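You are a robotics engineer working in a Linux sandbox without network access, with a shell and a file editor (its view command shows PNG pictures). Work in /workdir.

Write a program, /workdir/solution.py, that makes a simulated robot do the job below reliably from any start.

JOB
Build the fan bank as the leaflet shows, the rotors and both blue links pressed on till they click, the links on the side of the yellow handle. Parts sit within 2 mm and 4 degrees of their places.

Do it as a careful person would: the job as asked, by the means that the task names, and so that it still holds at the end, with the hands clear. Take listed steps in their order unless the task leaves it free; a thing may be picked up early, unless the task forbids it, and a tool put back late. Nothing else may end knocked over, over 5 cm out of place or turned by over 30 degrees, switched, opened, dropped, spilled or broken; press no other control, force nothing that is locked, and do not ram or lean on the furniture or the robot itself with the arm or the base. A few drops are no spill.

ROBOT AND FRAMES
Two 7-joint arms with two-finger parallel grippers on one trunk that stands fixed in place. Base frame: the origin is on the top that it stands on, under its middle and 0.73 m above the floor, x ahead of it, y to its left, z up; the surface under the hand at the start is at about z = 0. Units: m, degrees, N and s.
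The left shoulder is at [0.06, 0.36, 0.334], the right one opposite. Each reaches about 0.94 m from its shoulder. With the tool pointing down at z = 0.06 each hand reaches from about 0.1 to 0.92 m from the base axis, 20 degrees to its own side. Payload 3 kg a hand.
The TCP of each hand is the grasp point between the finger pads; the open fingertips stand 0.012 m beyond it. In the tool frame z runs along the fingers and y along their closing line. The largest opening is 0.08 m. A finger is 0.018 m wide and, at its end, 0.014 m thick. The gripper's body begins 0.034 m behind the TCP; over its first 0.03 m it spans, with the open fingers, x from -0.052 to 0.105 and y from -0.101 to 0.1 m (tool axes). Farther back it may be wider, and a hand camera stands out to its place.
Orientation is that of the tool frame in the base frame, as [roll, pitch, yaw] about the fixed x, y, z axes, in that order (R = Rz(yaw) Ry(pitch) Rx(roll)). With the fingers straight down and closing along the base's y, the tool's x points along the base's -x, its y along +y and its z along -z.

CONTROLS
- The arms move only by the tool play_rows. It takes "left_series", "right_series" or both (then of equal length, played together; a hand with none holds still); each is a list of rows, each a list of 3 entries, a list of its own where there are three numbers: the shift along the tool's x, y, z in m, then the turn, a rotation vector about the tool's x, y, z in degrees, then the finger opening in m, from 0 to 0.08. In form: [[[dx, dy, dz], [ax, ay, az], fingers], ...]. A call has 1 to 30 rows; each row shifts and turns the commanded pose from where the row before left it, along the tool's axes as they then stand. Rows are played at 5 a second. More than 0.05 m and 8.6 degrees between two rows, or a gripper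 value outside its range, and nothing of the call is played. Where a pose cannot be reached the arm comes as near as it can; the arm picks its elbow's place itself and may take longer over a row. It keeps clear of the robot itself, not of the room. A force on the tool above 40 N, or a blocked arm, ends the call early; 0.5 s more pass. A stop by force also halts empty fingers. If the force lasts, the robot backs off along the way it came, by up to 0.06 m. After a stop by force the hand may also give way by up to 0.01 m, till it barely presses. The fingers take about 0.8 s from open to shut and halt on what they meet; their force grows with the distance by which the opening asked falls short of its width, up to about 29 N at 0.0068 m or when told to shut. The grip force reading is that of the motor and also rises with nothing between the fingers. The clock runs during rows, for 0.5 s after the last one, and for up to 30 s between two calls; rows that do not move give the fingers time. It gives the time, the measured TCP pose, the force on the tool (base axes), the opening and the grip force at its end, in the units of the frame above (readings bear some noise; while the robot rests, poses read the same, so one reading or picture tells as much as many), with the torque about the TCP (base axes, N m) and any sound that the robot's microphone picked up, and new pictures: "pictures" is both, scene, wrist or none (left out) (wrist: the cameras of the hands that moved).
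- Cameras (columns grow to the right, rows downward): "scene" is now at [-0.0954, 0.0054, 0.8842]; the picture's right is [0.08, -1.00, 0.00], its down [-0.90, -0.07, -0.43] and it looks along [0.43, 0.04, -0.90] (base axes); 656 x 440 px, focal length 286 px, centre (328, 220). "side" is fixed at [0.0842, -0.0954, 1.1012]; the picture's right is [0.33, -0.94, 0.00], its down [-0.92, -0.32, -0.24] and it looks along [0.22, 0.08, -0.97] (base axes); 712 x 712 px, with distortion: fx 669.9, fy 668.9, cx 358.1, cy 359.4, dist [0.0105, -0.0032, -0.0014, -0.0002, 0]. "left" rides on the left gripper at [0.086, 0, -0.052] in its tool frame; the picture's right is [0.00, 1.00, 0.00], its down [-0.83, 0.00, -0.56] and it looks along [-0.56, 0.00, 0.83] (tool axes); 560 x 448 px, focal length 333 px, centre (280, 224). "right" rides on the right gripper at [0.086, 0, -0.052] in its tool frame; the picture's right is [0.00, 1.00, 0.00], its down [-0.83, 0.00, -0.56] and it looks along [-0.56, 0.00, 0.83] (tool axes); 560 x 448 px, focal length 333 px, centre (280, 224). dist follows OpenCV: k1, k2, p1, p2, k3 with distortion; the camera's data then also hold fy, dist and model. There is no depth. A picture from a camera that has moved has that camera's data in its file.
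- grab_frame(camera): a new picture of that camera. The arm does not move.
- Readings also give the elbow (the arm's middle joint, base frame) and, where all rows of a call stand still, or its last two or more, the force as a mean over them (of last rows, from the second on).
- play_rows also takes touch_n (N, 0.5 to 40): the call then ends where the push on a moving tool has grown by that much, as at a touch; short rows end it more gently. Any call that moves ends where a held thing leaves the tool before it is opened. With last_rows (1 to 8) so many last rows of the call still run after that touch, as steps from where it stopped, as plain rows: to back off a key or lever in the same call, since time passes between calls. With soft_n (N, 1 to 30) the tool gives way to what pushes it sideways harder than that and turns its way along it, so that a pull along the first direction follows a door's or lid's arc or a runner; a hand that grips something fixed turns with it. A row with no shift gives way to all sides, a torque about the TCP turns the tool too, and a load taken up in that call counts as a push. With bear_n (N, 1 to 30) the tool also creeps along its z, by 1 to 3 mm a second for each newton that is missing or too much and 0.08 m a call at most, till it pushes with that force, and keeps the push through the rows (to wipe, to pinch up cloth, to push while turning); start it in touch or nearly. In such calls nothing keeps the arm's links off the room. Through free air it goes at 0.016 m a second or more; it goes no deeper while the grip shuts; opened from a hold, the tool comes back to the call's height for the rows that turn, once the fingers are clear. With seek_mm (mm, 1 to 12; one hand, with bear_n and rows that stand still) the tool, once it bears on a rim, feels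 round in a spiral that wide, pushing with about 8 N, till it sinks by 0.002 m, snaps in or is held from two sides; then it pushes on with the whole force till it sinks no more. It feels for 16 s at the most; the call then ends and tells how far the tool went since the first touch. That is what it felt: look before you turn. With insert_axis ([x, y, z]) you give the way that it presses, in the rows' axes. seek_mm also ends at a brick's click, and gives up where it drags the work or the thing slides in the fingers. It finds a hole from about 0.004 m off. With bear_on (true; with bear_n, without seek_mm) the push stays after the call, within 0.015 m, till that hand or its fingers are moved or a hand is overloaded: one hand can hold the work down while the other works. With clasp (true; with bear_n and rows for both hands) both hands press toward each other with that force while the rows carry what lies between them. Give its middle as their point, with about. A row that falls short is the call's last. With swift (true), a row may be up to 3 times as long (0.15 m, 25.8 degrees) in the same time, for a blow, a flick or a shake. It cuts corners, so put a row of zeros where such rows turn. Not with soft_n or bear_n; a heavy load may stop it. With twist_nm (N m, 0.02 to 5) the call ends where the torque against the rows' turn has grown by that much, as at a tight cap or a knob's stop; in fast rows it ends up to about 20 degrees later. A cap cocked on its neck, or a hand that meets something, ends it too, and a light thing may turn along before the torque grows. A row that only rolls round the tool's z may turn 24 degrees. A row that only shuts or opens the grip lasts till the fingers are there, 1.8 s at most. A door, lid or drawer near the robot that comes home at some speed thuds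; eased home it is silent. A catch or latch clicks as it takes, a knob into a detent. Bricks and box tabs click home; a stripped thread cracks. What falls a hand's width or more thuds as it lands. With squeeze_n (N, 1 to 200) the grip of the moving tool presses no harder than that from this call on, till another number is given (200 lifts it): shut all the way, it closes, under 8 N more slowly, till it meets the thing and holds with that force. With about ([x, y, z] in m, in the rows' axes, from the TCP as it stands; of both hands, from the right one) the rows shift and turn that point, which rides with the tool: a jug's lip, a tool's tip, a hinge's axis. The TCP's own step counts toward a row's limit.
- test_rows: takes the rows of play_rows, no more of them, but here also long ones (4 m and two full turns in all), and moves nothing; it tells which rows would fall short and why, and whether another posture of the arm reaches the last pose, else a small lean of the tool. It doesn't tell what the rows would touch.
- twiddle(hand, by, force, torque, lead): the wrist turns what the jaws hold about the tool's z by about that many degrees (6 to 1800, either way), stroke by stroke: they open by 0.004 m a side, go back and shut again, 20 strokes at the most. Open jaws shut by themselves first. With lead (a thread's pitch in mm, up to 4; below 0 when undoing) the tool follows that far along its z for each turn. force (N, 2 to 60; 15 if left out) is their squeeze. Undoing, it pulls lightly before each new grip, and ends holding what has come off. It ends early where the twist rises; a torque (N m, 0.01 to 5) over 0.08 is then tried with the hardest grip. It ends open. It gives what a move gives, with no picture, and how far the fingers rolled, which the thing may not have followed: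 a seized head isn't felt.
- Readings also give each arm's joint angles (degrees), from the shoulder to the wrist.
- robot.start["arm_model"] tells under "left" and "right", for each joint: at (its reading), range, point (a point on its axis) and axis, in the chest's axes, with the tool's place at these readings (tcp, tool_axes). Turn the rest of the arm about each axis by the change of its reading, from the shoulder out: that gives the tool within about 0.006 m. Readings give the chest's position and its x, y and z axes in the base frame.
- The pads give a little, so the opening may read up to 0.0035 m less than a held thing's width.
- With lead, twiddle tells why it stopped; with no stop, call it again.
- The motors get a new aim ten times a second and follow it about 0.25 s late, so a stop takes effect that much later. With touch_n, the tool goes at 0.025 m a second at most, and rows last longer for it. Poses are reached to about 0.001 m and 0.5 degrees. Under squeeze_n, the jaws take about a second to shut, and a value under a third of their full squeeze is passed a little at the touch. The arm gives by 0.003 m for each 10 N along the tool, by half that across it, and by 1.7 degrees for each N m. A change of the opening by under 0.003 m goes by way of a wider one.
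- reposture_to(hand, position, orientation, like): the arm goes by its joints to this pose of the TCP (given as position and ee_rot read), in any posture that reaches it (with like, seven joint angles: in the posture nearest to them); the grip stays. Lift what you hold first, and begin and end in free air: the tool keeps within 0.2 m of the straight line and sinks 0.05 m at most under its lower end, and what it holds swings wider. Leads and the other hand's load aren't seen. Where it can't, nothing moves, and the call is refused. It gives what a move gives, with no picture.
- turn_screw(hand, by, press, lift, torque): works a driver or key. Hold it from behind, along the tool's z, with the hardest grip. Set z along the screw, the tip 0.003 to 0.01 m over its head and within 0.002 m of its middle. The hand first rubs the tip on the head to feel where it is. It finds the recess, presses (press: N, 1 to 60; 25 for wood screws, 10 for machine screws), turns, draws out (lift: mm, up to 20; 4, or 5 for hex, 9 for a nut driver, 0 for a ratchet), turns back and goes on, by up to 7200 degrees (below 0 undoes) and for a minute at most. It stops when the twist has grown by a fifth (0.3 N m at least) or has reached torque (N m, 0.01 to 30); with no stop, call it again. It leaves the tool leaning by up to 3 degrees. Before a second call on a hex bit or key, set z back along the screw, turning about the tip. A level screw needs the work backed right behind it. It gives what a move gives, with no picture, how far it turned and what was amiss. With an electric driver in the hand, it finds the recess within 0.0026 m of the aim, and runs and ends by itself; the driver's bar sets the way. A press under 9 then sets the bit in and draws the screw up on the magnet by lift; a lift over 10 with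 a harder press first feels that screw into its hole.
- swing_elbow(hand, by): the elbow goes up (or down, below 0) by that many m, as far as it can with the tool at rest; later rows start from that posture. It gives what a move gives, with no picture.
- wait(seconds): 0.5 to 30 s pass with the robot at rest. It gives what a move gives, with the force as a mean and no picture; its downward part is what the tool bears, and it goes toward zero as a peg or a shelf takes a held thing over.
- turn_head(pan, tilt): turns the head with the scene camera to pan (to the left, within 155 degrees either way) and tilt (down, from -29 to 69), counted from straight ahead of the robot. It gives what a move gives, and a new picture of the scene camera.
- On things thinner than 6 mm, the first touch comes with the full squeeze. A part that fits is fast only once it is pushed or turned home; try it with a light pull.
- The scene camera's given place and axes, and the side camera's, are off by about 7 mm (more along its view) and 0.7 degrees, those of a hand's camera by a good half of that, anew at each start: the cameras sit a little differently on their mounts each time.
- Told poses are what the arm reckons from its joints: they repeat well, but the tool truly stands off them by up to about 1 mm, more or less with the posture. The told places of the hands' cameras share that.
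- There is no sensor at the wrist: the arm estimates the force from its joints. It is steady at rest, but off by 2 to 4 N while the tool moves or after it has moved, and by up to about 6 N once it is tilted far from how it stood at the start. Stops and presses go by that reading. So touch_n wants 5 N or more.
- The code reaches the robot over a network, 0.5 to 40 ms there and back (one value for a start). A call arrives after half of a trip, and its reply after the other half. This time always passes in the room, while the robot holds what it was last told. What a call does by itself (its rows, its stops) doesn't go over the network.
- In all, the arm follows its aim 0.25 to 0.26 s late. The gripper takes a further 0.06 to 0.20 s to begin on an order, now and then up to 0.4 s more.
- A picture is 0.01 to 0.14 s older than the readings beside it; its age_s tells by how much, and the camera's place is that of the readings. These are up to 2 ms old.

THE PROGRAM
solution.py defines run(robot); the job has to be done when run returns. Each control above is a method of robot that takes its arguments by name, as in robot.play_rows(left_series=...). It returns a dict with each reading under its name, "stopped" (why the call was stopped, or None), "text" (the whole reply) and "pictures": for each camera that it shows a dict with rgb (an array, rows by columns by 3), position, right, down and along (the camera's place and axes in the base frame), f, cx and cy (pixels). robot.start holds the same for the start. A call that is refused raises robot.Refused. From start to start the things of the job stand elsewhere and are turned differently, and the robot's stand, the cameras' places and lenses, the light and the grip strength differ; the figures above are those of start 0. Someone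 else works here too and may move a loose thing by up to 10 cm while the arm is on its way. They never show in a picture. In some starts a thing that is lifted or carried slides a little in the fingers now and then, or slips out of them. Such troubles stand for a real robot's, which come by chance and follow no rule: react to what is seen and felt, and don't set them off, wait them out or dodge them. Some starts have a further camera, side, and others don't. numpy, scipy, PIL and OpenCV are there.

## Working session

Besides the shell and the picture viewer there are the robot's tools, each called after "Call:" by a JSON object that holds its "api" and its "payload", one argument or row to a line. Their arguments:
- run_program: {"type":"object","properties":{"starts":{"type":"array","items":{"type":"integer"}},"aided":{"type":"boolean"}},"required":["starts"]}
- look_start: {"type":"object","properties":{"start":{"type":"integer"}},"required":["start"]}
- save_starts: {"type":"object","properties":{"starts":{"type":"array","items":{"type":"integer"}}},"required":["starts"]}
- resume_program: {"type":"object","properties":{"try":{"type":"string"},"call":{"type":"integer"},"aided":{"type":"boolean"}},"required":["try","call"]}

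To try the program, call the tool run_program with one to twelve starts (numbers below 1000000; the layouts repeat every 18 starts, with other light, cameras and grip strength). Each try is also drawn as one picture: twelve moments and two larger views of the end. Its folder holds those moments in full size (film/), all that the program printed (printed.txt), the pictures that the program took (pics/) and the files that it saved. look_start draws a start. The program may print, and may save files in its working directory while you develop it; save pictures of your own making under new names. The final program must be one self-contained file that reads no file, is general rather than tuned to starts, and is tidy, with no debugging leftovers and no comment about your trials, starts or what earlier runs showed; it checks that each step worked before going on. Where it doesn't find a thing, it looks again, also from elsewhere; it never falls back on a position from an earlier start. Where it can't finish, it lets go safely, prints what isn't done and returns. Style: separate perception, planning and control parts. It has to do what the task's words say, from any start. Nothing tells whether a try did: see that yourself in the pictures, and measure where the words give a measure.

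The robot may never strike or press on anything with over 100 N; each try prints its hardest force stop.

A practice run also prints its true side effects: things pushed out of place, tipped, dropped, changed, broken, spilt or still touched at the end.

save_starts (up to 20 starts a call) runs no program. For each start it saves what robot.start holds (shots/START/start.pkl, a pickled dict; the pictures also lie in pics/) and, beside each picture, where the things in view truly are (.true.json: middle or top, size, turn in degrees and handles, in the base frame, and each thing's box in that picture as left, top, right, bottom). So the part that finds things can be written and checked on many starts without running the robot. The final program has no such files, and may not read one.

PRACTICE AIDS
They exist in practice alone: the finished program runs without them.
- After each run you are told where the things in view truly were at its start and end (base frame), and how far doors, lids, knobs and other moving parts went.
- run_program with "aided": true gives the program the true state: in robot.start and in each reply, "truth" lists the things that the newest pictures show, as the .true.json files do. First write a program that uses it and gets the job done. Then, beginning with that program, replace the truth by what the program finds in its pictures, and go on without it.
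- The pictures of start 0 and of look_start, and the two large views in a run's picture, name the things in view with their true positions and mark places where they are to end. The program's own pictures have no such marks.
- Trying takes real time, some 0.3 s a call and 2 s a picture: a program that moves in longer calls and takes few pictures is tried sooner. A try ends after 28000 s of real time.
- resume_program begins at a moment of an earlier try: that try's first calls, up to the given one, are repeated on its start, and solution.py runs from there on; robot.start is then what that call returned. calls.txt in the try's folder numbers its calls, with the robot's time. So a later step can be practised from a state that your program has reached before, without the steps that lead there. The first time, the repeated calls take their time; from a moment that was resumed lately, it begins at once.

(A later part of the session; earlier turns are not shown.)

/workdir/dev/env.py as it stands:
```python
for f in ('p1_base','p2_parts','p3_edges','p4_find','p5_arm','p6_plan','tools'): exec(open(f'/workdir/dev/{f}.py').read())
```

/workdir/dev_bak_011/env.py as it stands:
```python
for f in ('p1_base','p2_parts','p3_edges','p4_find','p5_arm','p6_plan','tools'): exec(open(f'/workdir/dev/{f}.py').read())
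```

```bash
cd /workdir && cat dev/tools.py dev/t_m.py && python dev/t_m.py 012_start3 64 65 66 67 68 70
```

```text
import pickle,glob,os,json,time,sys
np.set_printoptions(precision=2,suppress=True,linewidth=170)
def draw(view,outlines,pose,sc=2,box=None,im=None):
    im=cv2.resize(view.rgb[...,::-1],None,fx=sc,fy=sc,interpolation=cv2.INTER_CUBIC) if im is None else im[::-1,::-1].copy()
    m=Matches(view,outlines,pose,2); px=view.project(pose(m.points)); h=Fit(view,outlines,pose).support>0.4
    for p,ok in zip(px,h):
        q=(p+0.5)*sc-0.5
        cv2.circle(im,(int(q[0]*16),int(q[1]*16)),14,(0,255,0) if ok else (0,0,255),-1,cv2.LINE_AA,4)
    if box is not None and len(px):
        c=(px.min(0)+px.max(0))/2*sc; w,h=box
        im=cv2.getRectSubPix(im,(w,h),(float(c[0]),float(c[1])))
    return im[::-1,::-1].copy()
def grid(ims,cols,name='a'):
    H=max(i.shape[0] for i in ims);W=max(i.shape[1] for i in ims)
    ims=[cv2.copyMakeBorder(i,0,H-i.shape[0],0,W-i.shape[1],0) for i in ims]
    while len(ims)%cols: ims.append(np.zeros_like(ims[0]))
    cv2.imwrite('/workdir/v/'+name+'.png',np.vstack([np.hstack(ims[i:i+cols]) for i in range(0,len(ims),cols)]))
def load(f): return pickle.load(open(f,'rb'))
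def ps(p): return 'None' if p is None else '%s %s'%((p.p*1000).round(1),Rotation.from_matrix(p.R).as_euler('xyz',degrees=True).round(1))
def dp(a,b): return 'None' if b is None else 'd%s %s'%((a.step_to(b)[:3]*1000).round(1),np.degrees(a.step_to(b)[3:]).round(1))
def truth(s):
    th={}
    for f in glob.glob(f'/workdir/shots/{s%18}/pics/*.true.json'):
        for t in json.load(open(f))['things']: th[(t['name'],tuple(t['centre']))]=t
    return list(th.values())
class Shot:
    def __init__(s,run,n,mount=None):
        d=s.d=load('/workdir/runs/%s/v%03d.pkl'%(run,n)); s.tool=Pose(*d['tool']); s.w=d['w']; s.mount=mount or Pose(*d['mount'])
        s.view=View(d,s.tool@s.mount,finger_blockers(s.tool,s.w))
        s.bench=b=Bench(Pose(*d['board']),Pose(*d['leaf'])); b.loose=[Part(KINDS[k],Pose(*p)) for k,p in d['loose']]
        if 'carrier' in d: b.carrier=Pose(*d['carrier'])
        b.fitted=[(KINDS[k],i) for k,i in d['fitted']]
        s.load=d['load'] and Part(KINDS[d['load'][0]],Pose(*d['load'][1]))
exec(open('/workdir/dev/env.py').read())
R=sys.argv[1]; ims=[]
_b,_f=best_fit,fit_model
class D: pass
def best_fit(*a,**k): D.s=r=_b(*a,**k); return r
def fit_model(*a,**k): D.s=r=_f(*a,**k); D.a=a; return r
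for n in map(int,sys.argv[2:]):
    s=Shot(R,n); v=s.view; b=s.bench; line='%d'%n; t0=time.time(); im=None
    if s.load:
        h=measure_hold(v,s.tool,s.load); sh=Fit(v,LOOKS[s.load.kind].held,s.tool@(h or s.load.pose)@LOOKS[s.load.kind].pivot).share
        line+=' %s hold %s %s %.2f'%(s.load.kind.name,dp(s.load.pose,h),(h.p*1000).round(1) if h else '',sh)
        im=draw(v,LOOKS[s.load.kind].held,s.tool@(h or s.load.pose)@LOOKS[s.load.kind].pivot,1)
        v=v.blocked_by(blockers_of(Part(s.load.kind,s.tool@(h or s.load.pose))))
    if np.linalg.norm(s.tool.p[:2]-b.carrier.p[:2])<0.12:
        c=measure_carrier(v,b.fitted,b.carrier,spread(3,1,.3,.7)); line+=' carrier %s %.2f'%(dp(b.carrier,c),D.s.share); im=draw(v,D.a[1],c or b.carrier,1,im=im)
    elif not s.load:
        p=min(b.loose,key=lambda p:np.linalg.norm((p.pose.p-s.tool.p)[:2])); r=measure(v,p,b); line+=' %s %s %.2f'%(p.kind.name,ps(r),Fit(v,LOOKS[p.kind].outlines,r or p.pose).share); im=draw(v,LOOKS[p.kind].outlines,r or p.pose,1)
    print(line,'%.1fs'%(time.time()-t0)); cv2.putText(im,str(n),(5,20),0,0.6,(0,0,255),2); ims.append(im)
grid(ims[:12],4)
64 link [ 464.8 -258.9   22. ] [ 0. -0. 90.] 0.91 0.1s
65 link [ 460.6 -258.2   28.5] [-3.2 -0.4 90.3] 0.73 0.1s
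66 link [ 460.4 -258.2   28.1] [-4.8 -0.4 89.8] 0.77 0.1s
67 link [ 460.  -259.6   26.9] [-8.6 -1.  90.7] 0.72 0.1s
68 link hold d[0.3 0.  0.5] [-0.6 -0.9  0.2] [-2.2 -0.  16.3] 0.47 0.0s
70 link hold d[-0. -0.  0.] [ 0.1 -0.1 -0.2] [-2.2 -0.  16.4] 0.70 carrier d[ 0.2 -0.1 -0.2] [ 0.2  0.1 -0. ] 0.80 0.2s
```

View /workdir/v/a.png

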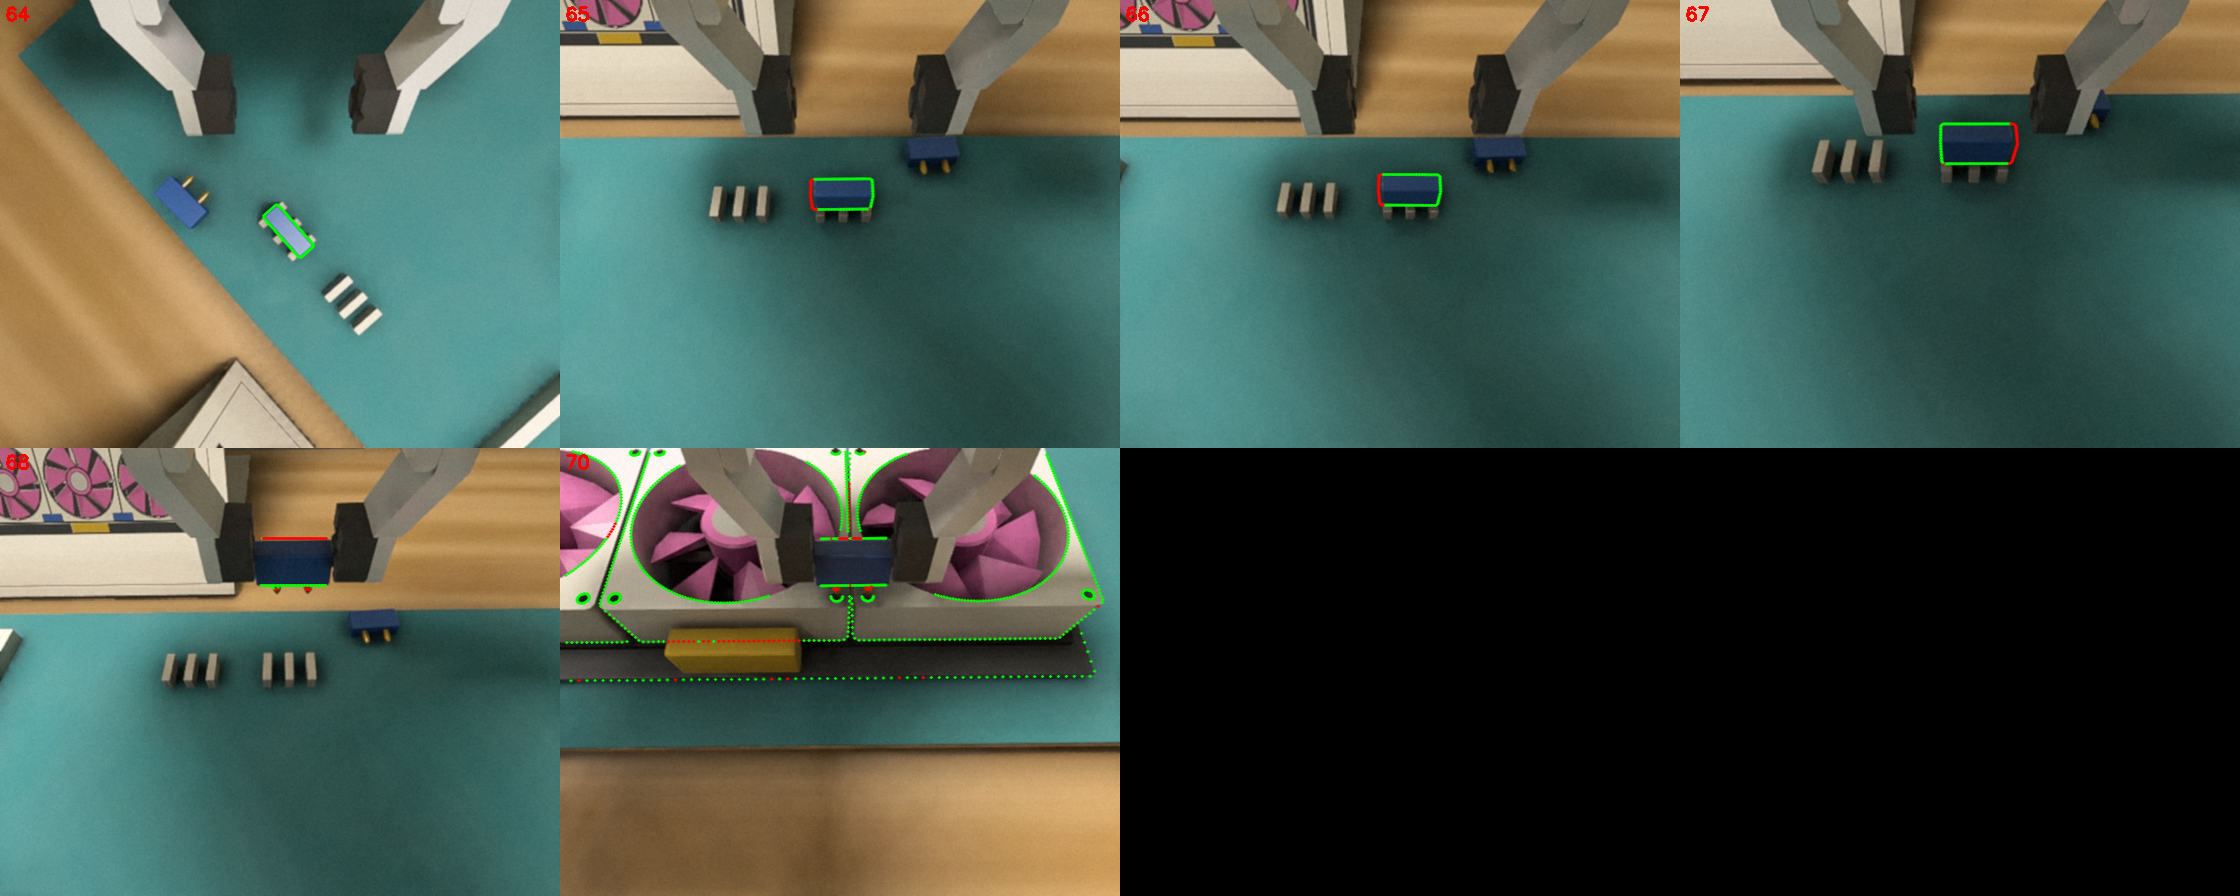

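```bash
cd /workdir && sed -n 1,90p runs/012_start8/log.txt | cut -c1-200
```

```text
[30 34s] calib 5 mount [-4.2  2.6  1.7] [-0.  -0.1  0.3] carrier [299.4  35.   19. ] [-0.  -0.  -0.1]
[34 39s] v6 stock R(279,-310,33/t0) R(404,-300,33/t0) L(181,-163,6/t0) L(502,-314,21/t0)
[56 66s] calib 5 mount [-2.5  3.6  3. ] [0.  0.1 0. ] carrier [300.5  35.5  19. ] [-0.  -0.  -0.1]
[60 70s] v12 stock R(279,-310,33/t0) R(404,-300,33/t0) L(181,-163,6/t0) L(502,-314,21/t0) F(445,73,26/t0) H(310,388,34/t0) H(502,330,38/t0) H(285,262,38/t0)
[63 76s] v13 stock R(279,-310,33/t0) R(404,-300,33/t0) L(502,-314,21/t0) H(310,388,34/t0) H(502,330,38/t0) H(285,262,38/t0) F(445,73,26/t0) R(280,-190,33/t0) L(186,-165,4/t90)
[63 76s] PLAN dust filter [445.7  73.7  26. ] [  0.1   0.1 173.4] right cost 1.9 lean -10 open 64 seat [ 51  30  -6 118 -11  27  62]
[70 87s]   v14 measure dust filter [444.4  74.7  25.6] [  0.    0.  173.4] d[-1.3  1.  -0.4] [ 0.1  0.1 -0. ] 0.92   TRUE [451.  73.  32.] y84.0 t0
[75 92s]     sink to 57.5 F7 left 0.2 F [-0.5  0.   1.2]
[76 92s]   v15 measure dust filter [444.1  74.9  26.5] [  0.   -0.6 173.4] d[-0.4  0.2  0.9] [ 0.1  0.6 -0. ] 0.74   TRUE [451.  73.  32.] y84.0 t0
[81 97s]     sink to 41.8 F7 left -0.4 F [-1.4  0.   1.2]
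[82 99s]     grasp True 49.2 39.0
[84 100s]   v16 hold d[-0.5  0.1 -0.1] [-0.  0. -0.] 0.95
[91 108s]   v17 hold d[-0.1 -0.2  0.2] [ 0. -0. -0.] 0.81
[91 108s]   v17 carrier None 0.00
[94 110s]   v18 hold d[-0.1 -0.   0.1] [ 0. -0.  0.] 0.82
[94 110s]   v18 FIND carrier None 0.22
[97 115s]   v19 hold d[-0.1  0.   0.1] [-0. -0.  0.] 0.90
[97 115s]   v19 FIND carrier None 0.00
[100 119s]   v20 hold d[-0.1  0.1  0.1] [ 0.  -0.1  0. ] 0.92
[100 119s]   v20 FIND carrier None 0.00
[103 123s]   v21 hold d[-0.1  0.1  0.1] [ 0.  -0.1 -0. ] 0.93
[103 123s]   v21 FIND carrier None 0.00
the carrier is not to be seen
[104 123s]   v22 hold d[-0.1  0.   0.1] [ 0.  -0.1  0. ] 0.94
[107 127s]   v23 hold d[-0.1  0.   0.1] [-0. -0.  0.] 0.88
[107 127s]   v23 carrier None 0.00
[110 129s]   v24 hold d[-0.1 -0.   0.4] [ 0. -0. -0.] 0.78
[110 129s]   v24 FIND carrier None 0.16
[113 134s]   v25 hold d[-0.3  0.  10.3] [ -0.1 -11.6  -0.1] 0.92
[113 134s]   v25 FIND carrier None 0.00
[116 139s]   v26 hold d[ 0. -0. -0.] [-0.  0. -0.] 0.93
[116 139s]   v26 FIND carrier None 0.00
[119 143s]   v27 hold d[-0.2 -0.1  0.5] [ 0. -0. -0.] 0.87
[119 143s]   v27 FIND carrier None 0.00
the carrier is not to be seen
[120 143s]   v28 hold d[-0.2  0.   0.2] [ 0. -0.  0.] 0.90
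[124 149s]   v29 hold d[-0.1  0.   0.1] [-0. -0.  0.] 0.72
[124 149s]   v29 carrier None 0.00
[127 151s]   v30 hold d[-0.1 -0.   0.1] [-0. -0.  0.] 0.68
[127 151s]   v30 FIND carrier d[-1.4  0.2  0.3] [-0.  -0.1  0.2] 0.93
[134 159s]     sink to 56.3 F7 left -0.3 F [-0.9  0.1  0.8]
[135 159s]   v31 hold d[-0.1  0.   0.1] [ 0. -0. -0.] 0.74
[135 159s]   v31 carrier None 0.00
[141 166s]     sink to 33.3 F7 left 4.7 F [-0.8 -2.7  3.1]
[141 166s]     pressed dust filter left -0.4 d[ 0.5 -0.  -0.4] [ 0.2 -0.2 -0. ]
[144 169s]   v32 carrier d[ 0.  -0.6 -0.2] [-0.  -0.1 -0.1] 0.98
[144 169s]   v32 measure dust filter [299.8  35.5  21.9] [ 0.  -0.1  0. ] d[ 0.7  0.4 -0.2] [ 0.   0.2 -0. ] 0.73   TRUE [295.  36.  28.] y-90.0 t0
[144 169s]   SEATED dust filter 0
[144 169s] PLAN housing [285.8 262.7  39. ] [ 0.  -0.  -0.2] right cost 0.7 lean 0 open 37 seat [ 41  45  33  99 -32  46  29]
[150 177s]   v33 measure housing [283.9 263.6  39.1] [-0.1 -0.  -0.1] d[-1.9  1.   0.2] [-0.1 -0.   0.1] 0.92   TRUE [285. 263.  27.] y-90.0 t0
[152 180s]     sink to 54.8 F7 left -0.1 F [-0.9 -0.7  1.6]
[153 180s]   v34 measure housing [283.8 263.7  39.3] [-0.1  0.  -0.1] d[-0.1  0.   0.1] [-0.  0. -0.] 0.92   TRUE [285. 263.  27.] y-90.0 t0
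[154 183s]     sink to 31.8 F7 left -0.4 F [-0.2 -0.1  2.4]
[155 184s]     grasp True 22.9 39.0
[156 186s]    ! play_rows stopped in row 7 (right hand): the held thing left the tool; the commanded pose is now the measured one
the housing slipped out of the fingers
[160 190s] v35 stock R(279,-310,33/t0) R(404,-300,33/t0) L(502,-314,21/t0) H(310,388,34/t0) R(280,-190,33/t0) L(186,-165,4/t90) H(500,330,38/t0) H(284,262,39/t0)
[160 190s] PLAN housing [284.5 263.   39. ] [-0.   0.1 88.3] right cost 0.6 lean 0 open 37 seat [ 43  43  30 100 -29  45 -31]
[164 196s]   v36 measure housing [283.9 263.1  39.1] [-0.1  0.  88.3] d[-0.7  0.2  0.1] [ 0. -0.  0.] 0.93   TRUE [285. 263.  27.] y-92.0 t0
[169 201s]     sink to 54.7 F7 left -0.6 F [-0.7 -0.8  1.1]
[170 201s]   v37 measure housing [283.8 263.1  39.1] [-0.   0.  88.3] d[-0.1 -0.   0. ] [0.  0.1 0. ] 0.92   TRUE [285. 263.  27.] y-92.0 t0
[175 206s]     sink to 31.6 F7 left 0.1 F [-0.6 -0.5  0.7]
[176 208s]     grasp True 22.9 38.7
the housing slipped out of the fingers
[182 215s] v38 stock R(279,-310,33/t0) R(404,-300,33/t0) L(502,-314,21/t0) H(310,388,34/t0) R(280,-190,33/t0) L(186,-165,4/t90) H(500,330,38/t0) H(284,262,38/t0)
[182 215s] PLAN housing [284.3 262.8  38.9] [-0. -0. -1.] right cost 0.6 lean 0 open 37 seat [ 39  45  35  99 -34  47   1]
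[186 220s]   v39 measure housing [283.4 263.4  39.1] [-0.1 -0.  -1. ] d[-0.9  0.6  0.2] [-0.1  0.   0. ] 0.92   TRUE [285. 263.  27.] y-91.0 t0
[191 225s]     sink to 54.7 F7 left -0.2 F [1.2 0.2 1.7]
[192 225s]   v40 measure housing [283.8 263.5  39.1] [-0. -0. -1.] d[ 0.4  0.2 -0. ] [ 0. -0.  0.] 0.91   TRUE [285. 263.  27.] y-91.0 t0
[197 231s]     sink to 31.6 F7 left 0.3 F [-1.  -2.1  2. ]
[198 232s]     grasp True 22.9 39.5
[200 234s]   v41 hold d[ 0.5  0.2 -0.3] [0.  0.1 0. ] 0.93
[204 238s]   v42 hold d[-0. -0.  0.] [-0.  0.  0.] 0.97
[204 238s]   v42 carrier d[-0.5 -1.  -0.3] [-0.1 -0.   0.1] 0.70
[209 243s]     sink to 54.8 F7 left 0.3 F [-0.3 -1.4 -0.1]
[210 243s]   v43 hold d[0. 0. 0.] [ 0.   0.1 -0. ] 0.98
[210 243s]   v43 carrier d[ 0.   0.2 -0.3] [ 0. -0. -0.] 0.79
[216 250s]     sink to 34.4 F7 left 5.3 F [ 0.1 -0.3  0.4]
[216 250s]     pressed housing left 0.2 d[-0.   1.   0.2] [-0.1  0.1 -0.2]
[219 252s]   v44 carrier d[0.7 0.7 0.3] [-0.1 -0.1 -0.3] 0.86
[219 252s]   v44 measure housing [299.1 -58.4  47. ] [-0.1 -0.1 -0.1] d[ 0. -0. -0.] [0.  0.1 0.1] 0.93   TRUE [300. -58.  35.] y-90.0 t0
[219 252s]   SEATED housing 0
[219 252s] PLAN housing [500.6 330.9  39. ] [ -0.1  -0.  -10. ] left cost 0.7 lean 0 open 37 seat [  5  12  -1 148   1  20  23]
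[227 265s]   v45 measure housing [500.7 331.9  38.9] [  0.    0.  -10.1] d[ 0.2  1.  -0.1] [ 0.1  0.  -0.1] 0.94   TRUE [501. 331.  27.] y-10.0 t0
[232 270s]     sink to 54.5 F7 left -0.5 F [1.  0.8 0.3]
[233 270s]   v46 measure housing [500.7 331.6  38.9] [ -0.   -0.  -10.1] d[ 0.  -0.3  0. ] [-0.  -0.1  0. ] 0.89   TRUE [501. 331.  27.] y-10.0 t0
[238 276s]     sink to 31.4 F7 left -0.2 F [0.8 0.2 1. ]
[239 277s]     grasp True 22.9 38.7
[241 279s]   v47 hold d[-0.   0.2 -0.2] [ 0.1  0.1 -0.1] 0.96
[244 283s]   v48 hold d[-0.2 -0.   1.3] [-0.4  0.1 -4.2] 0.97
```

```bash
cd /workdir && cat dev/p7_control.py
```

```text
# ======================================================================================
# Control: the arms
# ======================================================================================

TOUCH = 7.0                      # N; the lightest push that the arm's own estimate tells from free motion
GIVE = 0.3 * MM                  # by how much the arm gives for each newton


class Trouble(Exception):
    """A step did not work; the bench has to be looked at afresh, at the given place or else under the hand."""

    def __init__(self, what, place=None):
        super().__init__(what)
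        self.place = place


class Rig:
    """The robot's controls, with its latest readings."""

    def __init__(self, robot):
        self.robot, self.readings = robot, dict(robot.start)
        self.clicks = 0

    def call(self, control, **arguments):
        try:
            reply = getattr(self.robot, control)(**arguments)
        except self.robot.Refused as refusal:
            return {"stopped": f"refused: {refusal}", "text": ""}
        self.readings.update(reply)
        self.clicks += any(line.startswith("heard") and ("snap" in line or "click" in line)
                           for line in reply["text"].splitlines())
        return reply

    def picture(self, camera):
        return self.call("grab_frame", camera=camera)["pictures"][camera]


class Arm:
    """One arm: its moves, its fingers and its camera."""

    def __init__(self, rig, side):
        self.rig, self.side = rig, side
        chest = Pose(rig.readings["chest position"], np.array(rig.readings["chest axes"]).T)
        self.chain = Chain(rig.readings["arm_model"][side], chest)
        self.planner = None
        self.opening = min(self.width, 0.08)
        self.mount = None            # the camera's pose in the tool's frame
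        self.load = None             # the part in the fingers, with its pose in the tool's frame

    def reading(self, name):
        return self.rig.readings[f"{self.side}_{name}"]

    @property
    def pose(self):
        R = Rotation.from_euler("xyz", self.reading("ee_rot"), degrees=True).as_matrix()
        return Pose(self.reading("position"), R)

    @property
    def height(self):
        return self.reading("position")[2]

    @property
    def joints(self):
        return np.radians(self.reading("joint angles"))

    @property
    def width(self):
        return self.reading("width")

    @property
    def hand(self):
        if self.load is None:
            return Hand(self.opening)
        return Hand(self.width, self.load.pose(self.load.kind.points()))

    def look(self):
        picture = self.rig.picture(self.side)
        self.mount = self.mount or self.pose.inv() @ told_camera(picture)
        return View(picture, self.pose @ self.mount, finger_blockers(self.pose, self.width))

    def play(self, rows, **options):
        """Play the rows; tells whether they ran to their end."""
        reply = self.rig.call("play_rows", **{f"{self.side}_series": rows}, **options)
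        self.check_load()
        return not reply["stopped"] and "out of reach" not in reply["text"]

    def check_load(self):
        if self.load and self.width < 4 * MM:
            name, self.load = self.load.kind.name, None
            raise Trouble(f"the {name} slipped out of the fingers")

    def rest(self, rows=1, **options):
        return self.play([[[0, 0, 0], [0, 0, 0], self.opening]] * rows, **options)

    def set_fingers(self, opening):
        if opening != self.opening:
            self.opening = opening
            self.rest(2)

    def grasp(self, part, grip):
        """Shut the fingers on a part, which centres it; tells whether what they meet is as wide as it should be."""
        self.opening = 0.0
        if not self.rest(2):
            self.glide(self.pose.raised(1.0 * MM))
            self.rest(2)
        if -3.5 * MM < self.width - grip.width < 1.5 * MM:
            hold = self.pose.inv() @ part.pose
            self.load = Part(part.kind, hold.shifted(-hold(grip.tool.p)[1] * Y))
        return self.load is not None

    def let_go(self, opening):
        self.load = None
        self.set_fingers(opening)

    def glide(self, target, stride=0.015, **options):
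        """Move the tool along a straight line; tells whether it got there."""
        R, step = self.pose.R, self.pose.step_to(target)
        distance, angle = self.pose.gap_to(target)
        count = int(np.clip(np.ceil(max(distance / stride, angle / 5)), 1, 30))
        twist, rows = R.T @ step[3:] / count, []
        for _ in range(count):
            rows.append([(R.T @ step[:3] / count).tolist(), np.degrees(twist).tolist(), self.opening])
            R = R @ Rotation.from_rotvec(twist).as_matrix()
        return self.play(rows, **options)

    def settle(self, target):
        """Bring the tool to a nearby pose in free air, correcting till the readings agree."""
        for _ in range(4):
            distance, angle = self.pose.gap_to(target)
            if (distance < 0.35 * MM and angle < 0.2) or not self.glide(target):
                break
        if self.pose.gap_to(target)[0] > 2 * MM:
            self.planner.shunned.append(self.joints)
            raise Trouble(f"the {self.side} hand was held up")

    def sink(self, height, force=TOUCH, stride=2.5 * MM):
        """Feel straight down to that height; tells how far over it the tool has come to rest.

        The force estimate also jumps in free air, so a touch counts only where a second push gets no farther.
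        """
        for _ in range(4):
            before = self.height
            if self.glide(self.pose.raised(height - before), stride, touch_n=force) or before - self.height < MM:
                break
        return self.height - height

    def rise(self):
        """Lift the hand straight up till it is over everything on the bench."""
        high = self.hand.hover(self.pose)
        if high.p[2] - self.height > 3 * MM:
            self.glide(high, stride=0.01)

    def travel(self, goal):
        """Go through free air to the posture goal."""
        self.rise()
        way = self.planner.route(self.joints, goal, self.hand)
        if way is None:
            self.planner.shunned.append(goal)
            raise Trouble(f"the {self.side} arm has no free way")
        for end in way:
            start = self.joints
            count = int(np.degrees(np.abs(end - start).max()) / 50 + 0.99)
            for q in np.linspace(start, end, count + 1)[1:]:
                self.swing(q)
        self.rest()

    def swing(self, q):
        tool = self.chain.pose(q)
        reply = self.rig.call("reposture_to", hand=self.side, position=tool.p.tolist(), like=np.degrees(q).tolist(),
                              orientation=Rotation.from_matrix(tool.R).as_euler("xyz", degrees=True).tolist())
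        if reply["stopped"]:
            self.rest(3)
            self.planner.shunned.append(q)
            raise Trouble(f"the {self.side} arm did not get through: {reply['stopped']}")
        self.check_load()
```

```bash
cd /workdir && python dev/t_m.py 012_start8 16 17 18 19 20 21 24 25 26 29 30 31 && python - <<'E'
import cv2
im=cv2.imread('/workdir/v/a.png'); cv2.imwrite('/workdir/v/a.png',cv2.resize(im,None,fx=0.75,fy=0.75,interpolation=cv2.INTER_AREA))
E
```

```text
16 dust filter hold d[-0.5  0.1 -0.1] [-0.  0. -0.] [55.4  0.2  5.8] 0.81 0.1s
17 dust filter hold d[-0.1 -0.2  0.2] [ 0. -0. -0.] [55.3 -0.   6. ] 0.64 carrier None 0.00 0.2s
18 dust filter hold d[-0.1 -0.   0.1] [ 0. -0.  0.] [55.2 -0.1  6.1] 0.64 carrier None 0.00 0.1s
19 dust filter hold d[-0.1  0.   0.1] [-0. -0.  0.] [55.1 -0.   6.2] 0.74 carrier None 0.00 0.1s
20 dust filter hold d[-0.1  0.1  0.1] [ 0.  -0.1  0. ] [55.   0.1  6.3] 0.75 carrier None 0.00 0.1s
21 dust filter hold d[-0.1  0.1  0.1] [ 0.  -0.1 -0. ] [54.9  0.2  6.4] 0.77 0.1s
24 dust filter hold d[-0.1 -0.   0.4] [ 0. -0. -0.] [54.7  0.2  7.1] 0.56 carrier None 0.00 0.1s
25 dust filter hold d[-0.3  0.  10.3] [ -0.1 -11.6  -0.1] [54.3  0.2 17.3] 0.76 carrier None 0.00 1.0s
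26 dust filter hold d[ 0. -0. -0.] [-0.  0. -0.] [54.3  0.2 17.3] 0.77 carrier None 0.00 0.1s
29 dust filter hold d[-0.1  0.   0.1] [-0. -0.  0.] [53.8  0.2 18.1] 0.58 carrier None 0.00 0.1s
30 dust filter hold d[-0.1 -0.   0.1] [-0. -0.  0.] [53.7  0.2 18.2] 0.59 carrier d[-1.4  0.1  0.3] [ 0.  -0.1  0.2] 0.93 1.0s
31 dust filter hold d[-0.1  0.   0.1] [ 0. -0. -0.] [53.6  0.2 18.2] 0.64 carrier None 0.00 0.1s
```

View /workdir/v/a.png

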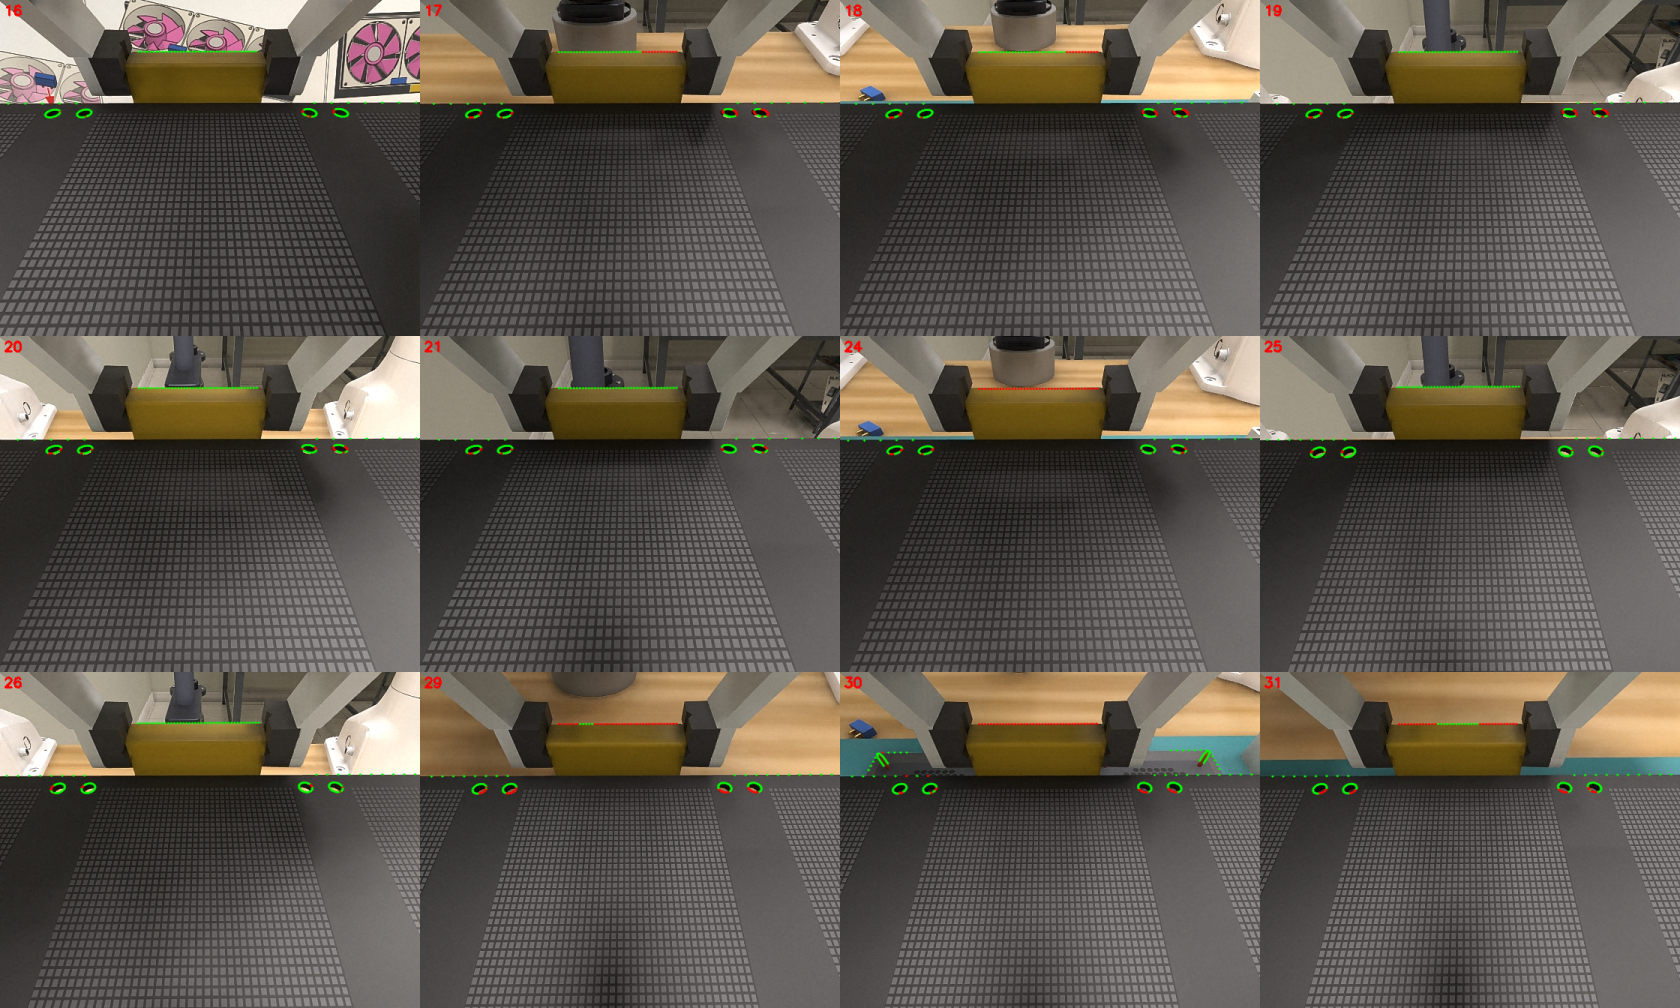

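```bash
cd /workdir && cat dev/p6_plan.py
```

```text
# ======================================================================================
# Planning: postures and routes that keep clear of things
# ======================================================================================

TRAVEL_FLOOR = 0.064             # nothing that travels comes lower than this
HOVER_FLOOR = 0.076              # the lowest point of a hovering hand and its load
ARM_GAP = 0.018                  # the least distance from the room and from the robot itself
PARKED = np.radians([0, -48, 0, 118, 0, 110, 0])

MAST = [Box((0, 0), (0, 0), (0, 60), 55), Box((-80, 80), (-25, 25), (70, 115)),
        Box((0, 0), (0, 0), (0, 760), 25, Pose((-0.014, 0, 0.104), turn(Y, -11.6))),
        Box((-170, -110), (0, 0), (880, 900), 90)]
ARM_FOOT = [Box((-120, 30), (-55, 55), (-334, -334), 42), Box((-70, 0), (0, 0), (-334, -240), 72)]


CAMERA_PLACE = np.array([86, 0, -52]) * MM
CAMERA_SIGHT = unit([-0.56, 0, 0.83])


def finger_points(opening):
    """Points on the outside of both fingers, in the tool's frame."""
    half = opening / MM / 2
    rings = [((0, 7, 14), FINGER_REACH), ((0, 15), 3), ((0, 16), -6), ((10, 22), -20)]
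    return np.array([(x, side * (half + y), z) for side in (-1, 1) for ys, z in rings for y in ys
                     for x in (-FINGER_HALF, 0, FINGER_HALF)]) * MM


# Balls that cover the gripper's body, the box on its back and the camera: x, y, z and radius in mm.
HAND_BALLS = np.array([(0, y, z, 20) for y in range(-84, 85, 21) for z in (-53, -87)]
                      + [(x, y, z, 1) for x, z in ((-52, -45), (-52, -85), (96, -49), (112, -75))
                         for y in (-17, 0, 17)]
                      + [(92, 0, -70, 20), (55, 0, -85, 14), (-55, 0, -128, 18), (0, 0, -130, 54)]) * MM


class Hand:
    """The balls that cover a hand with its fingers so far apart, and the points of the load that it holds."""

    def __init__(self, opening, load=np.zeros((0, 3))):
        fingers = finger_points(opening)
        self.points = np.vstack([HAND_BALLS[:, :3], fingers, load])
        self.radii = np.r_[HAND_BALLS[:, 3], np.zeros(len(fingers) + len(load))]
        self.body, self.fingers = slice(len(HAND_BALLS)), slice(len(HAND_BALLS), len(HAND_BALLS) + len(fingers))

    def hover(self, tool):
        """The tool raised till all of the hand and its load is over everything on the bench."""
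        return tool.raised(max(HOVER_FLOOR - (tool(self.points)[:, 2] - self.radii).min(), 0.0))


def hinge(value, enough):
    """0 where the value is enough, rising to 1 where it is 0."""
    return np.maximum(1 - value / enough, 0) ** 2


class Planner:
    """Plans for one arm while the other one is parked."""

    def __init__(self, chain, other):
        self.chain = chain
        self.shunned = []
        self.random = np.random.default_rng(0)
        self.foot = Obstacles([box.at(Pose(chain.point[1])) for box in ARM_FOOT])
        self.robot = MAST + [box.at(Pose(other.point[1])) for box in ARM_FOOT]
        self.other, self.room = other, None

    def set_room(self, things, q=PARKED):
        """Take note of the large things in the room and of the other arm's posture."""
        frames = self.other.frames(q[None])
        balls = [Box((0, 0), (0, 0), (0, 0), radius / MM + 12, Pose(p))
                 for p, radius in zip(self.other.balls_of(frames)[0], self.other.radii)]
        hand = Box((-40, 100), (-90, 90), (-95, 0), 15, self.other.pose(q))
        self.room = Obstacles(things + self.robot + balls + [hand])

    def arm_gaps(self, frames, hand):
        """How far the arm keeps from the room and itself, and its hand from the arm."""
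        chain = self.chain
        balls, link = chain.balls_of(frames), chain.link_of
        p, R = chain.tool_of(frames)
        body = hand.points[::2] @ R.transpose(0, 2, 1) + p[:, None]

        def between(a, a_radii, b, b_radii):
            return (np.linalg.norm(a[:, :, None] - b[:, None], axis=-1) - a_radii[:, None] - b_radii).min((1, 2))

        wrist, trunk, arm, fore = link >= 5, link <= 2, link <= 4, (link >= 3) & (link <= 5)
        return np.min([(self.room.distance(balls) - chain.radii).min(1),
                       (balls[:, fore, 2] - chain.radii[fore]).min(1) - TRAVEL_FLOOR + ARM_GAP,
                       (self.foot.distance(balls[:, link >= 4]) - chain.radii[link >= 4]).min(1),
                       between(balls[:, wrist], chain.radii[wrist], balls[:, trunk], chain.radii[trunk]),
                       between(balls[:, link == 4], chain.radii[link == 4], balls[:, link == 0],
                               chain.radii[link == 0]),
                       between(body, hand.radii[::2], balls[:, arm], chain.radii[arm])], 0)

    def hand_gaps(self, points, hand):
        return (np.minimum(self.room.distance(points), self.foot.distance(points)) - hand.radii).min(-1)

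    def travel_gaps(self, q, hand):
        """The least distance from anything in the postures q, counted so that ARM_GAP is just enough."""
        frames = self.chain.frames(q)
        p, R = self.chain.tool_of(frames)
        points = hand.points @ R.transpose(0, 2, 1) + p[:, None]
        return np.min([self.arm_gaps(frames, hand), self.hand_gaps(points, hand),
                       (points[..., 2] - hand.radii).min(1) - TRAVEL_FLOOR + ARM_GAP,
                       self.chain.margins(q).min(1) * 0.02], 0)

    def strain(self, q):
        """How awkward the postures are: near the ends of joints, twisted, or like one that has failed."""
        cost = 3 * hinge(self.chain.margins(q), np.array([20, 20, 20, 9, 20, 14, 30])).sum(1)
        cost += 0.25 * q[:, 2] ** 2 + 0.12 * q[:, 4] ** 2 + 0.05 * q[:, 0] ** 2 + 0.04 * q[:, 6] ** 2
        for failed in self.shunned:
            cost += 8 * hinge(np.linalg.norm(q - failed, axis=1), 0.7)
        return cost

    def stroke(self, low, hand, things, near):
        """The cost and the hover posture of the best straight way down to the tool pose low."""
        heights = np.linspace(0, hand.hover(low).p[2] - low.p[2], 7)
        points = low(hand.points) + np.r_[0, 3 * MM, heights[1::2], heights[-1]][:, None, None] * Z
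        room = self.hand_gaps(points, hand).min()
        body = (things.distance(points[:, hand.body]) - hand.radii[hand.body]).min()
        fingers = things.distance(points[:, hand.fingers]).min(1)
        if room < 6 * MM or body < 2 * MM or fingers[1:].min() < 0.3 * MM or fingers[0] < -1.5 * MM:
            return np.inf, None
        cost = 2 * hinge(room, 0.03) + hinge(body, 0.012) + 3 * hinge(fingers[1:].min(), 3.5 * MM)
        cost += 2 * (fingers[0] < 0.3 * MM)
        q = self.chain.postures(low, step=4.0)
        if len(q) == 0:
            return np.inf, None
        q = first = q[np.argsort(self.strain(q))[:48:2]]
        strain, margin, gap = np.zeros(len(q)), np.full(len(q), np.inf), np.full(len(q), np.inf)
        for step, height in enumerate(heights):
            q, frames, miss = self.chain.track(q, low.raised(height))
            strain = np.maximum(strain, self.strain(q))
            margin = np.minimum(margin, np.where(miss < MM, self.chain.margins(q).min(1), -1))
            if step % 3 == 0:
                gap = np.minimum(gap, self.arm_gaps(frames, hand))
        cost = cost + strain + 3 * hinge(gap - ARM_GAP, 0.04) + 0.8 * ((q - first) ** 2).sum(1)
        cost += 0.1 * np.linalg.norm(q - near, axis=1)
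        cost[(margin < 1.5) | (gap < ARM_GAP)] = np.inf
        return cost.min(), q[cost.argmin()]

    def perch(self, tool, hand, near):
        """The cost and the best posture for a tool pose in free air."""
        q = self.chain.postures(tool, step=4.0)
        if len(q) == 0:
            return np.inf, None
        q = q[np.argsort(self.strain(q))[:48:2]]
        gap = self.travel_gaps(q, hand)
        cost = self.strain(q) + 3 * hinge(gap - ARM_GAP, 0.04) + 0.1 * np.linalg.norm(q - near, axis=1)
        cost[gap < ARM_GAP] = np.inf
        return cost.min(), q[cost.argmin()]

    def outlook(self, point, distance, hand, near, yaws=ALL_ROUND, leans=(34, 17)):
        """The cost and the best posture for a look at the point from that distance; the first lean is preferred."""
        best = np.inf, None
        for yaw, lean in itertools.product(yaws, leans):
            R = tool_turn(yaw, lean)
            tool = Pose(point - R @ (CAMERA_PLACE + distance * CAMERA_SIGHT), R)
            cost, q = self.perch(hand.hover(tool), hand, near)
            best = min(best, (cost + abs(lean - leans[0]) / 50, q), key=lambda option: option[0])
        return best

    def route(self, start, goal, hand):
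        """Postures that lead from start to goal by straight moves of the joints, or None."""
        need = min(ARM_GAP, self.travel_gaps(np.array([start, goal]), hand).min() - 2 * MM)

        def worst(a, b):
            q = np.linspace(a, b, 3 + int(np.abs(b - a).max() / np.radians(2.5)))
            gaps = self.travel_gaps(q, hand)
            return q[gaps.argmin()] if gaps.min() < need else None

        def repair(a, b, depth, scatter):
            tight = worst(a, b)
            if tight is None or depth == 0:
                return [b] if tight is None else None
            q = tight + self.random.normal(size=(120, 7)) * np.geomspace(0.04, scatter, 120)[:, None]
            gaps = self.travel_gaps(q, hand)
            via = q[np.argmin(np.linalg.norm(q - tight, axis=1) - 30 * np.minimum(gaps, ARM_GAP + 0.015))]
            before = repair(a, via, depth - 1, scatter)
            after = before and repair(via, b, depth - 1, scatter)
            return after and before + after

        for scatter in (0.3, 0.5, 0.8):
            way = repair(start, goal, 4, scatter)
            if way:
                return way
        before = repair(start, PARKED, 4, 0.5)
        after = before and repair(PARKED, goal, 4, 0.5)
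        return after and before + after


# ======================================================================================
# Planning: how to take a part and where to bring it
# ======================================================================================

LEANS = (0, 10, -10, 20, -20, 28, -28)
SKIM = 1.2                       # mm between the fingertips and what a flat part lies on
STAND_TILT = 13.0                # a link that is let go on a stand with this tilt settles upright
SPOTS = [(x, y) for y in (-290, -340, 290, 340) for x in (20, -50, 90)]


class Grip:
    """A way to hold a part: the tool's pose in the part's frame, the width there and the opening to come with."""

    def __init__(self, tool, width, opening, bias):
        self.tool, self.width, self.opening, self.bias = tool, width, opening, bias


class Goal:
    """A pose to bring a part to, given in a frame that can be measured anew.

    place is "seat", "stand" or "spot", and the last entry metres of the way down are guided.
    """

    def __init__(self, place, frame, local, entry, index=None, bias=0.0):
        self.place, self.frame, self.local, self.entry = place, frame, local, entry
        self.index, self.bias = index, bias

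    @property
    def pose(self):
        return self.frame @ self.local


class Move:
    """A planned move of a part: by which arm, with what grip, from what hover posture and to which goals."""

    def __init__(self, cost=np.inf, arm=None, grip=None, posture=None, goals=()):
        self.cost, self.arm, self.grip, self.posture, self.goals = cost, arm, grip, posture, goals


def lean_bias(lean):
    return (lean / 25) ** 2


def upright_grips(kind):
    """Grips from above; a link may also be taken higher up or with less room, to get by its neighbours."""
    x, y, floor = kind.grip
    lifts, narrowings = ((0, 3, 5.5), (0, 5)) if kind is LINK else ((0,), (0,))
    return [Grip(grip_at(x, y, floor + lift, yaw, lean), kind.width, kind.opening - narrowing * MM,
                 lean_bias(lean) + 0.15 * lift + 0.1 * narrowing)
            for yaw, lean, lift, narrowing in itertools.product(kind.grip_yaws, LEANS, lifts, narrowings)]


def slanted_grips():
    """Grips on the ends of a lying link, slanted toward its pins so far that the hand can stand it up."""
    lying = Pose(R=turn(X, 90))
    return [Grip(lying.inv() @ grip_at(0, -back, SKIM - 4.5, yaw, lean), LINK.width, LINK.opening - narrowing * MM,
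                 bias + 0.1 * narrowing)
            for back, yaw, lean, bias in ((11.6, 270, 45, 0.0), (11.0, 90, -32, 0.5)) for narrowing in (0, 5)]


def any_grips(pose):
    """Grips from above along each level axis of a link in any attitude."""
    grips = []
    for k, axis in enumerate(pose.R.T):
        if abs(axis[2]) < 0.5:
            frame = level(pose(6.5 * MM * Z), heading(axis))
            points = (frame.inv() @ pose)(LINK.points()) / MM
            low, high = points.min(0), points.max(0)
            floor = max(low[2] + SKIM, points[:8, 2].max() - 9)
            width = (high[0] - low[0]) * MM
            for yaw, lean, aside, room in itertools.product((90, 270), (0, 15, -15, 28, -28), (0, 5, -5), (11, 6)):
                tool = pose.inv() @ frame @ grip_at((low[0] + high[0]) / 2, aside, floor, yaw, lean)
                grips.append(Grip(tool, width, width + room * MM,
                                  lean_bias(lean) + 0.7 * k + 0.1 * abs(aside) + 0.1 * (11 - room)))
    return grips


def urgency(bench, part, tool, failed):
    """Sorts the parts of one kind: first what lies on the carrier or a stand, last what has given trouble."""
    point = part.pose.p
    places = [box.at(bench.carrier) for box in CARRIER] + [STAND.at(bench.board @ stand) for stand in STANDS]
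    begun = Obstacles(places).distance(point * [1, 1, 0] + BOARD_TOP * MM * Z) < 0.005
    troubles = sum(np.linalg.norm((pose.p - point)[:2]) < 0.02 for pose in failed)
    return 0.3 * troubles - begun + np.linalg.norm(point - tool.p)


def is_started(bench, part):
    """Whether a part stands in an open seat, so far down that it may have clicked."""
    seats = [bench.seat(part.kind, index) for index in bench.open_seats(part.kind)]
    return any(part.shift_to(seat.raised(lift)) < 3 * MM for seat in seats
               for lift in np.linspace(0, 0.4 * part.kind.entry, 4))


def seat_goals(bench, part):
    """The next open seat, or the one that the part is on already, with each turn that fits."""
    kind = part.kind
    index = min(bench.open_seats(kind), key=lambda k: part.pose.gap_to(bench.seat(kind, k))[0] > 0.03)
    return [Goal("seat", bench.carrier, kind.seats[index] @ level((0, 0, 0), yaw), kind.entry, index)
            for yaw in kind.turns]


def stand_goals(bench, part):
    tilted = Pose(4.5 * MM * np.sin(np.radians(STAND_TILT)) * Z, turn(X, STAND_TILT))
    stands = [bench.board @ stand for stand in STANDS]
    return [Goal("stand", stand, level((0, 0, 0), yaw) @ tilted, LINK.entry) for stand in stands for yaw in (0, 180)
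            if all(other is part or other.pose.gap_to(stand)[0] > 0.025 for other in bench.loose)]


def spot_goals(bench, part, attitude):
    """Free spots on the board on which the part could lie in this attitude, turned in any way."""
    things, points = bench.small_things(but=part), part.kind.points()
    goals = []
    for (x, y), yaw in itertools.product(SPOTS, range(0, 360, 45)):
        R = turn(Z, yaw) @ attitude
        goal = Goal("spot", bench.board, Pose((x * MM, y * MM, -(points @ R[2]).min()), R), 0.0)
        around = goal.pose.p * [1, 1, 0] + np.vstack([circle(k * np.abs(points).max() / MM, BOARD_TOP + 5, n=16)
                                                      for k in (0, 0.8, 1.6)])
        if things.distance(around).min() > 4.9 * MM:
            goals.append(goal)
    return goals


def choose_goal(planner, bench, part, grip, goals, near, bound=np.inf, known=None):
    """The cost, the goal and its hover posture that are best for a part in this grip, if under the bound."""
    hand = Hand(grip.opening, grip.tool.inv()(part.kind.points()))
    best, known = (bound, None, None), {} if known is None else known
    for goal in goals:
        if goal.bias < best[0]:
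            low = goal.pose @ grip.tool
            key = (grip.opening, *(low.p.round(4) + 0.0), *(low.R.round(2).flatten() + 0.0))
            if key not in known:
                known[key] = planner.stroke(low, hand, bench.small_things(part, goal.pose.p), near)
            cost, q = known[key]
            if goal.bias + cost < best[0]:
                best = goal.bias + cost, goal, q
    return best


def choose_move(arms, bench, part, grips, goals, failed=()):
    """The best move of a part. arms maps each arm to its bias; failed lists tool poses that did not work."""
    things, best = bench.small_things(part, part.pose.p), Move()
    known = {arm: {} for arm in arms}
    for grip, arm in sorted(itertools.product(grips, arms), key=lambda pair: pair[0].bias + arms[pair[1]]):
        low = part.pose @ grip.tool
        cost = grip.bias + arms[arm] + 1.5 * sum(np.all(np.less(low.gap_to(tool), (3 * MM, 8))) for tool in failed)
        if cost + 0.4 < best.cost:
            taking, q = arm.planner.stroke(low, Hand(grip.opening), things, arm.joints)
            if cost + taking + 0.2 < best.cost:
                putting, goal, _ = choose_goal(arm.planner, bench, part, grip, goals, q,
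                                               best.cost - cost - taking, known[arm])
                if goal:
                    best = Move(cost + taking + putting, arm, grip, q, goals)
    return best


def plan_move(arms, bench, part, failed=()):
    """The part's next move: to its seat or, for a link that does not stand upright, a step toward that."""
    if part.kind is not LINK or part.pose.tilt < 30:
        return choose_move(arms, bench, part, upright_grips(part.kind), seat_goals(bench, part), failed)
    if abs(part.pose.R[2, 1]) < 0.85:
        along = part.pose.R[:, 0 if abs(part.pose.R[2, 0]) < 0.5 else 1]
        tipped = turn(X, 45) @ turn(Z, -heading(along)) @ part.pose.R
        return choose_move(arms, bench, part, any_grips(part.pose), spot_goals(bench, part, tipped)[:16], failed)
    if part.pose.R[2, 1] < 0:
        part.pose = part.pose @ level((0, 0, 0), 180)
    stands = stand_goals(bench, part)
    direct = choose_move(arms, bench, part, slanted_grips(), stands, failed)
    if direct.cost < 4.0:
        return direct
    others, spots = copy.copy(bench), spot_goals(bench, part, turn(X, 90))[:32]
    others.loose = [other for other in bench.loose if other is not part]
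    for goal in spots:
        goal.bias = 1.0 + choose_move(arms, others, Part(LINK, goal.pose), slanted_grips()[:1], stands).cost
    spots = sorted(spots, key=lambda goal: goal.bias)[:4]
    detour = choose_move(arms, bench, part, any_grips(part.pose), spots, failed)
    return min(direct, detour, key=lambda move: move.cost)
```

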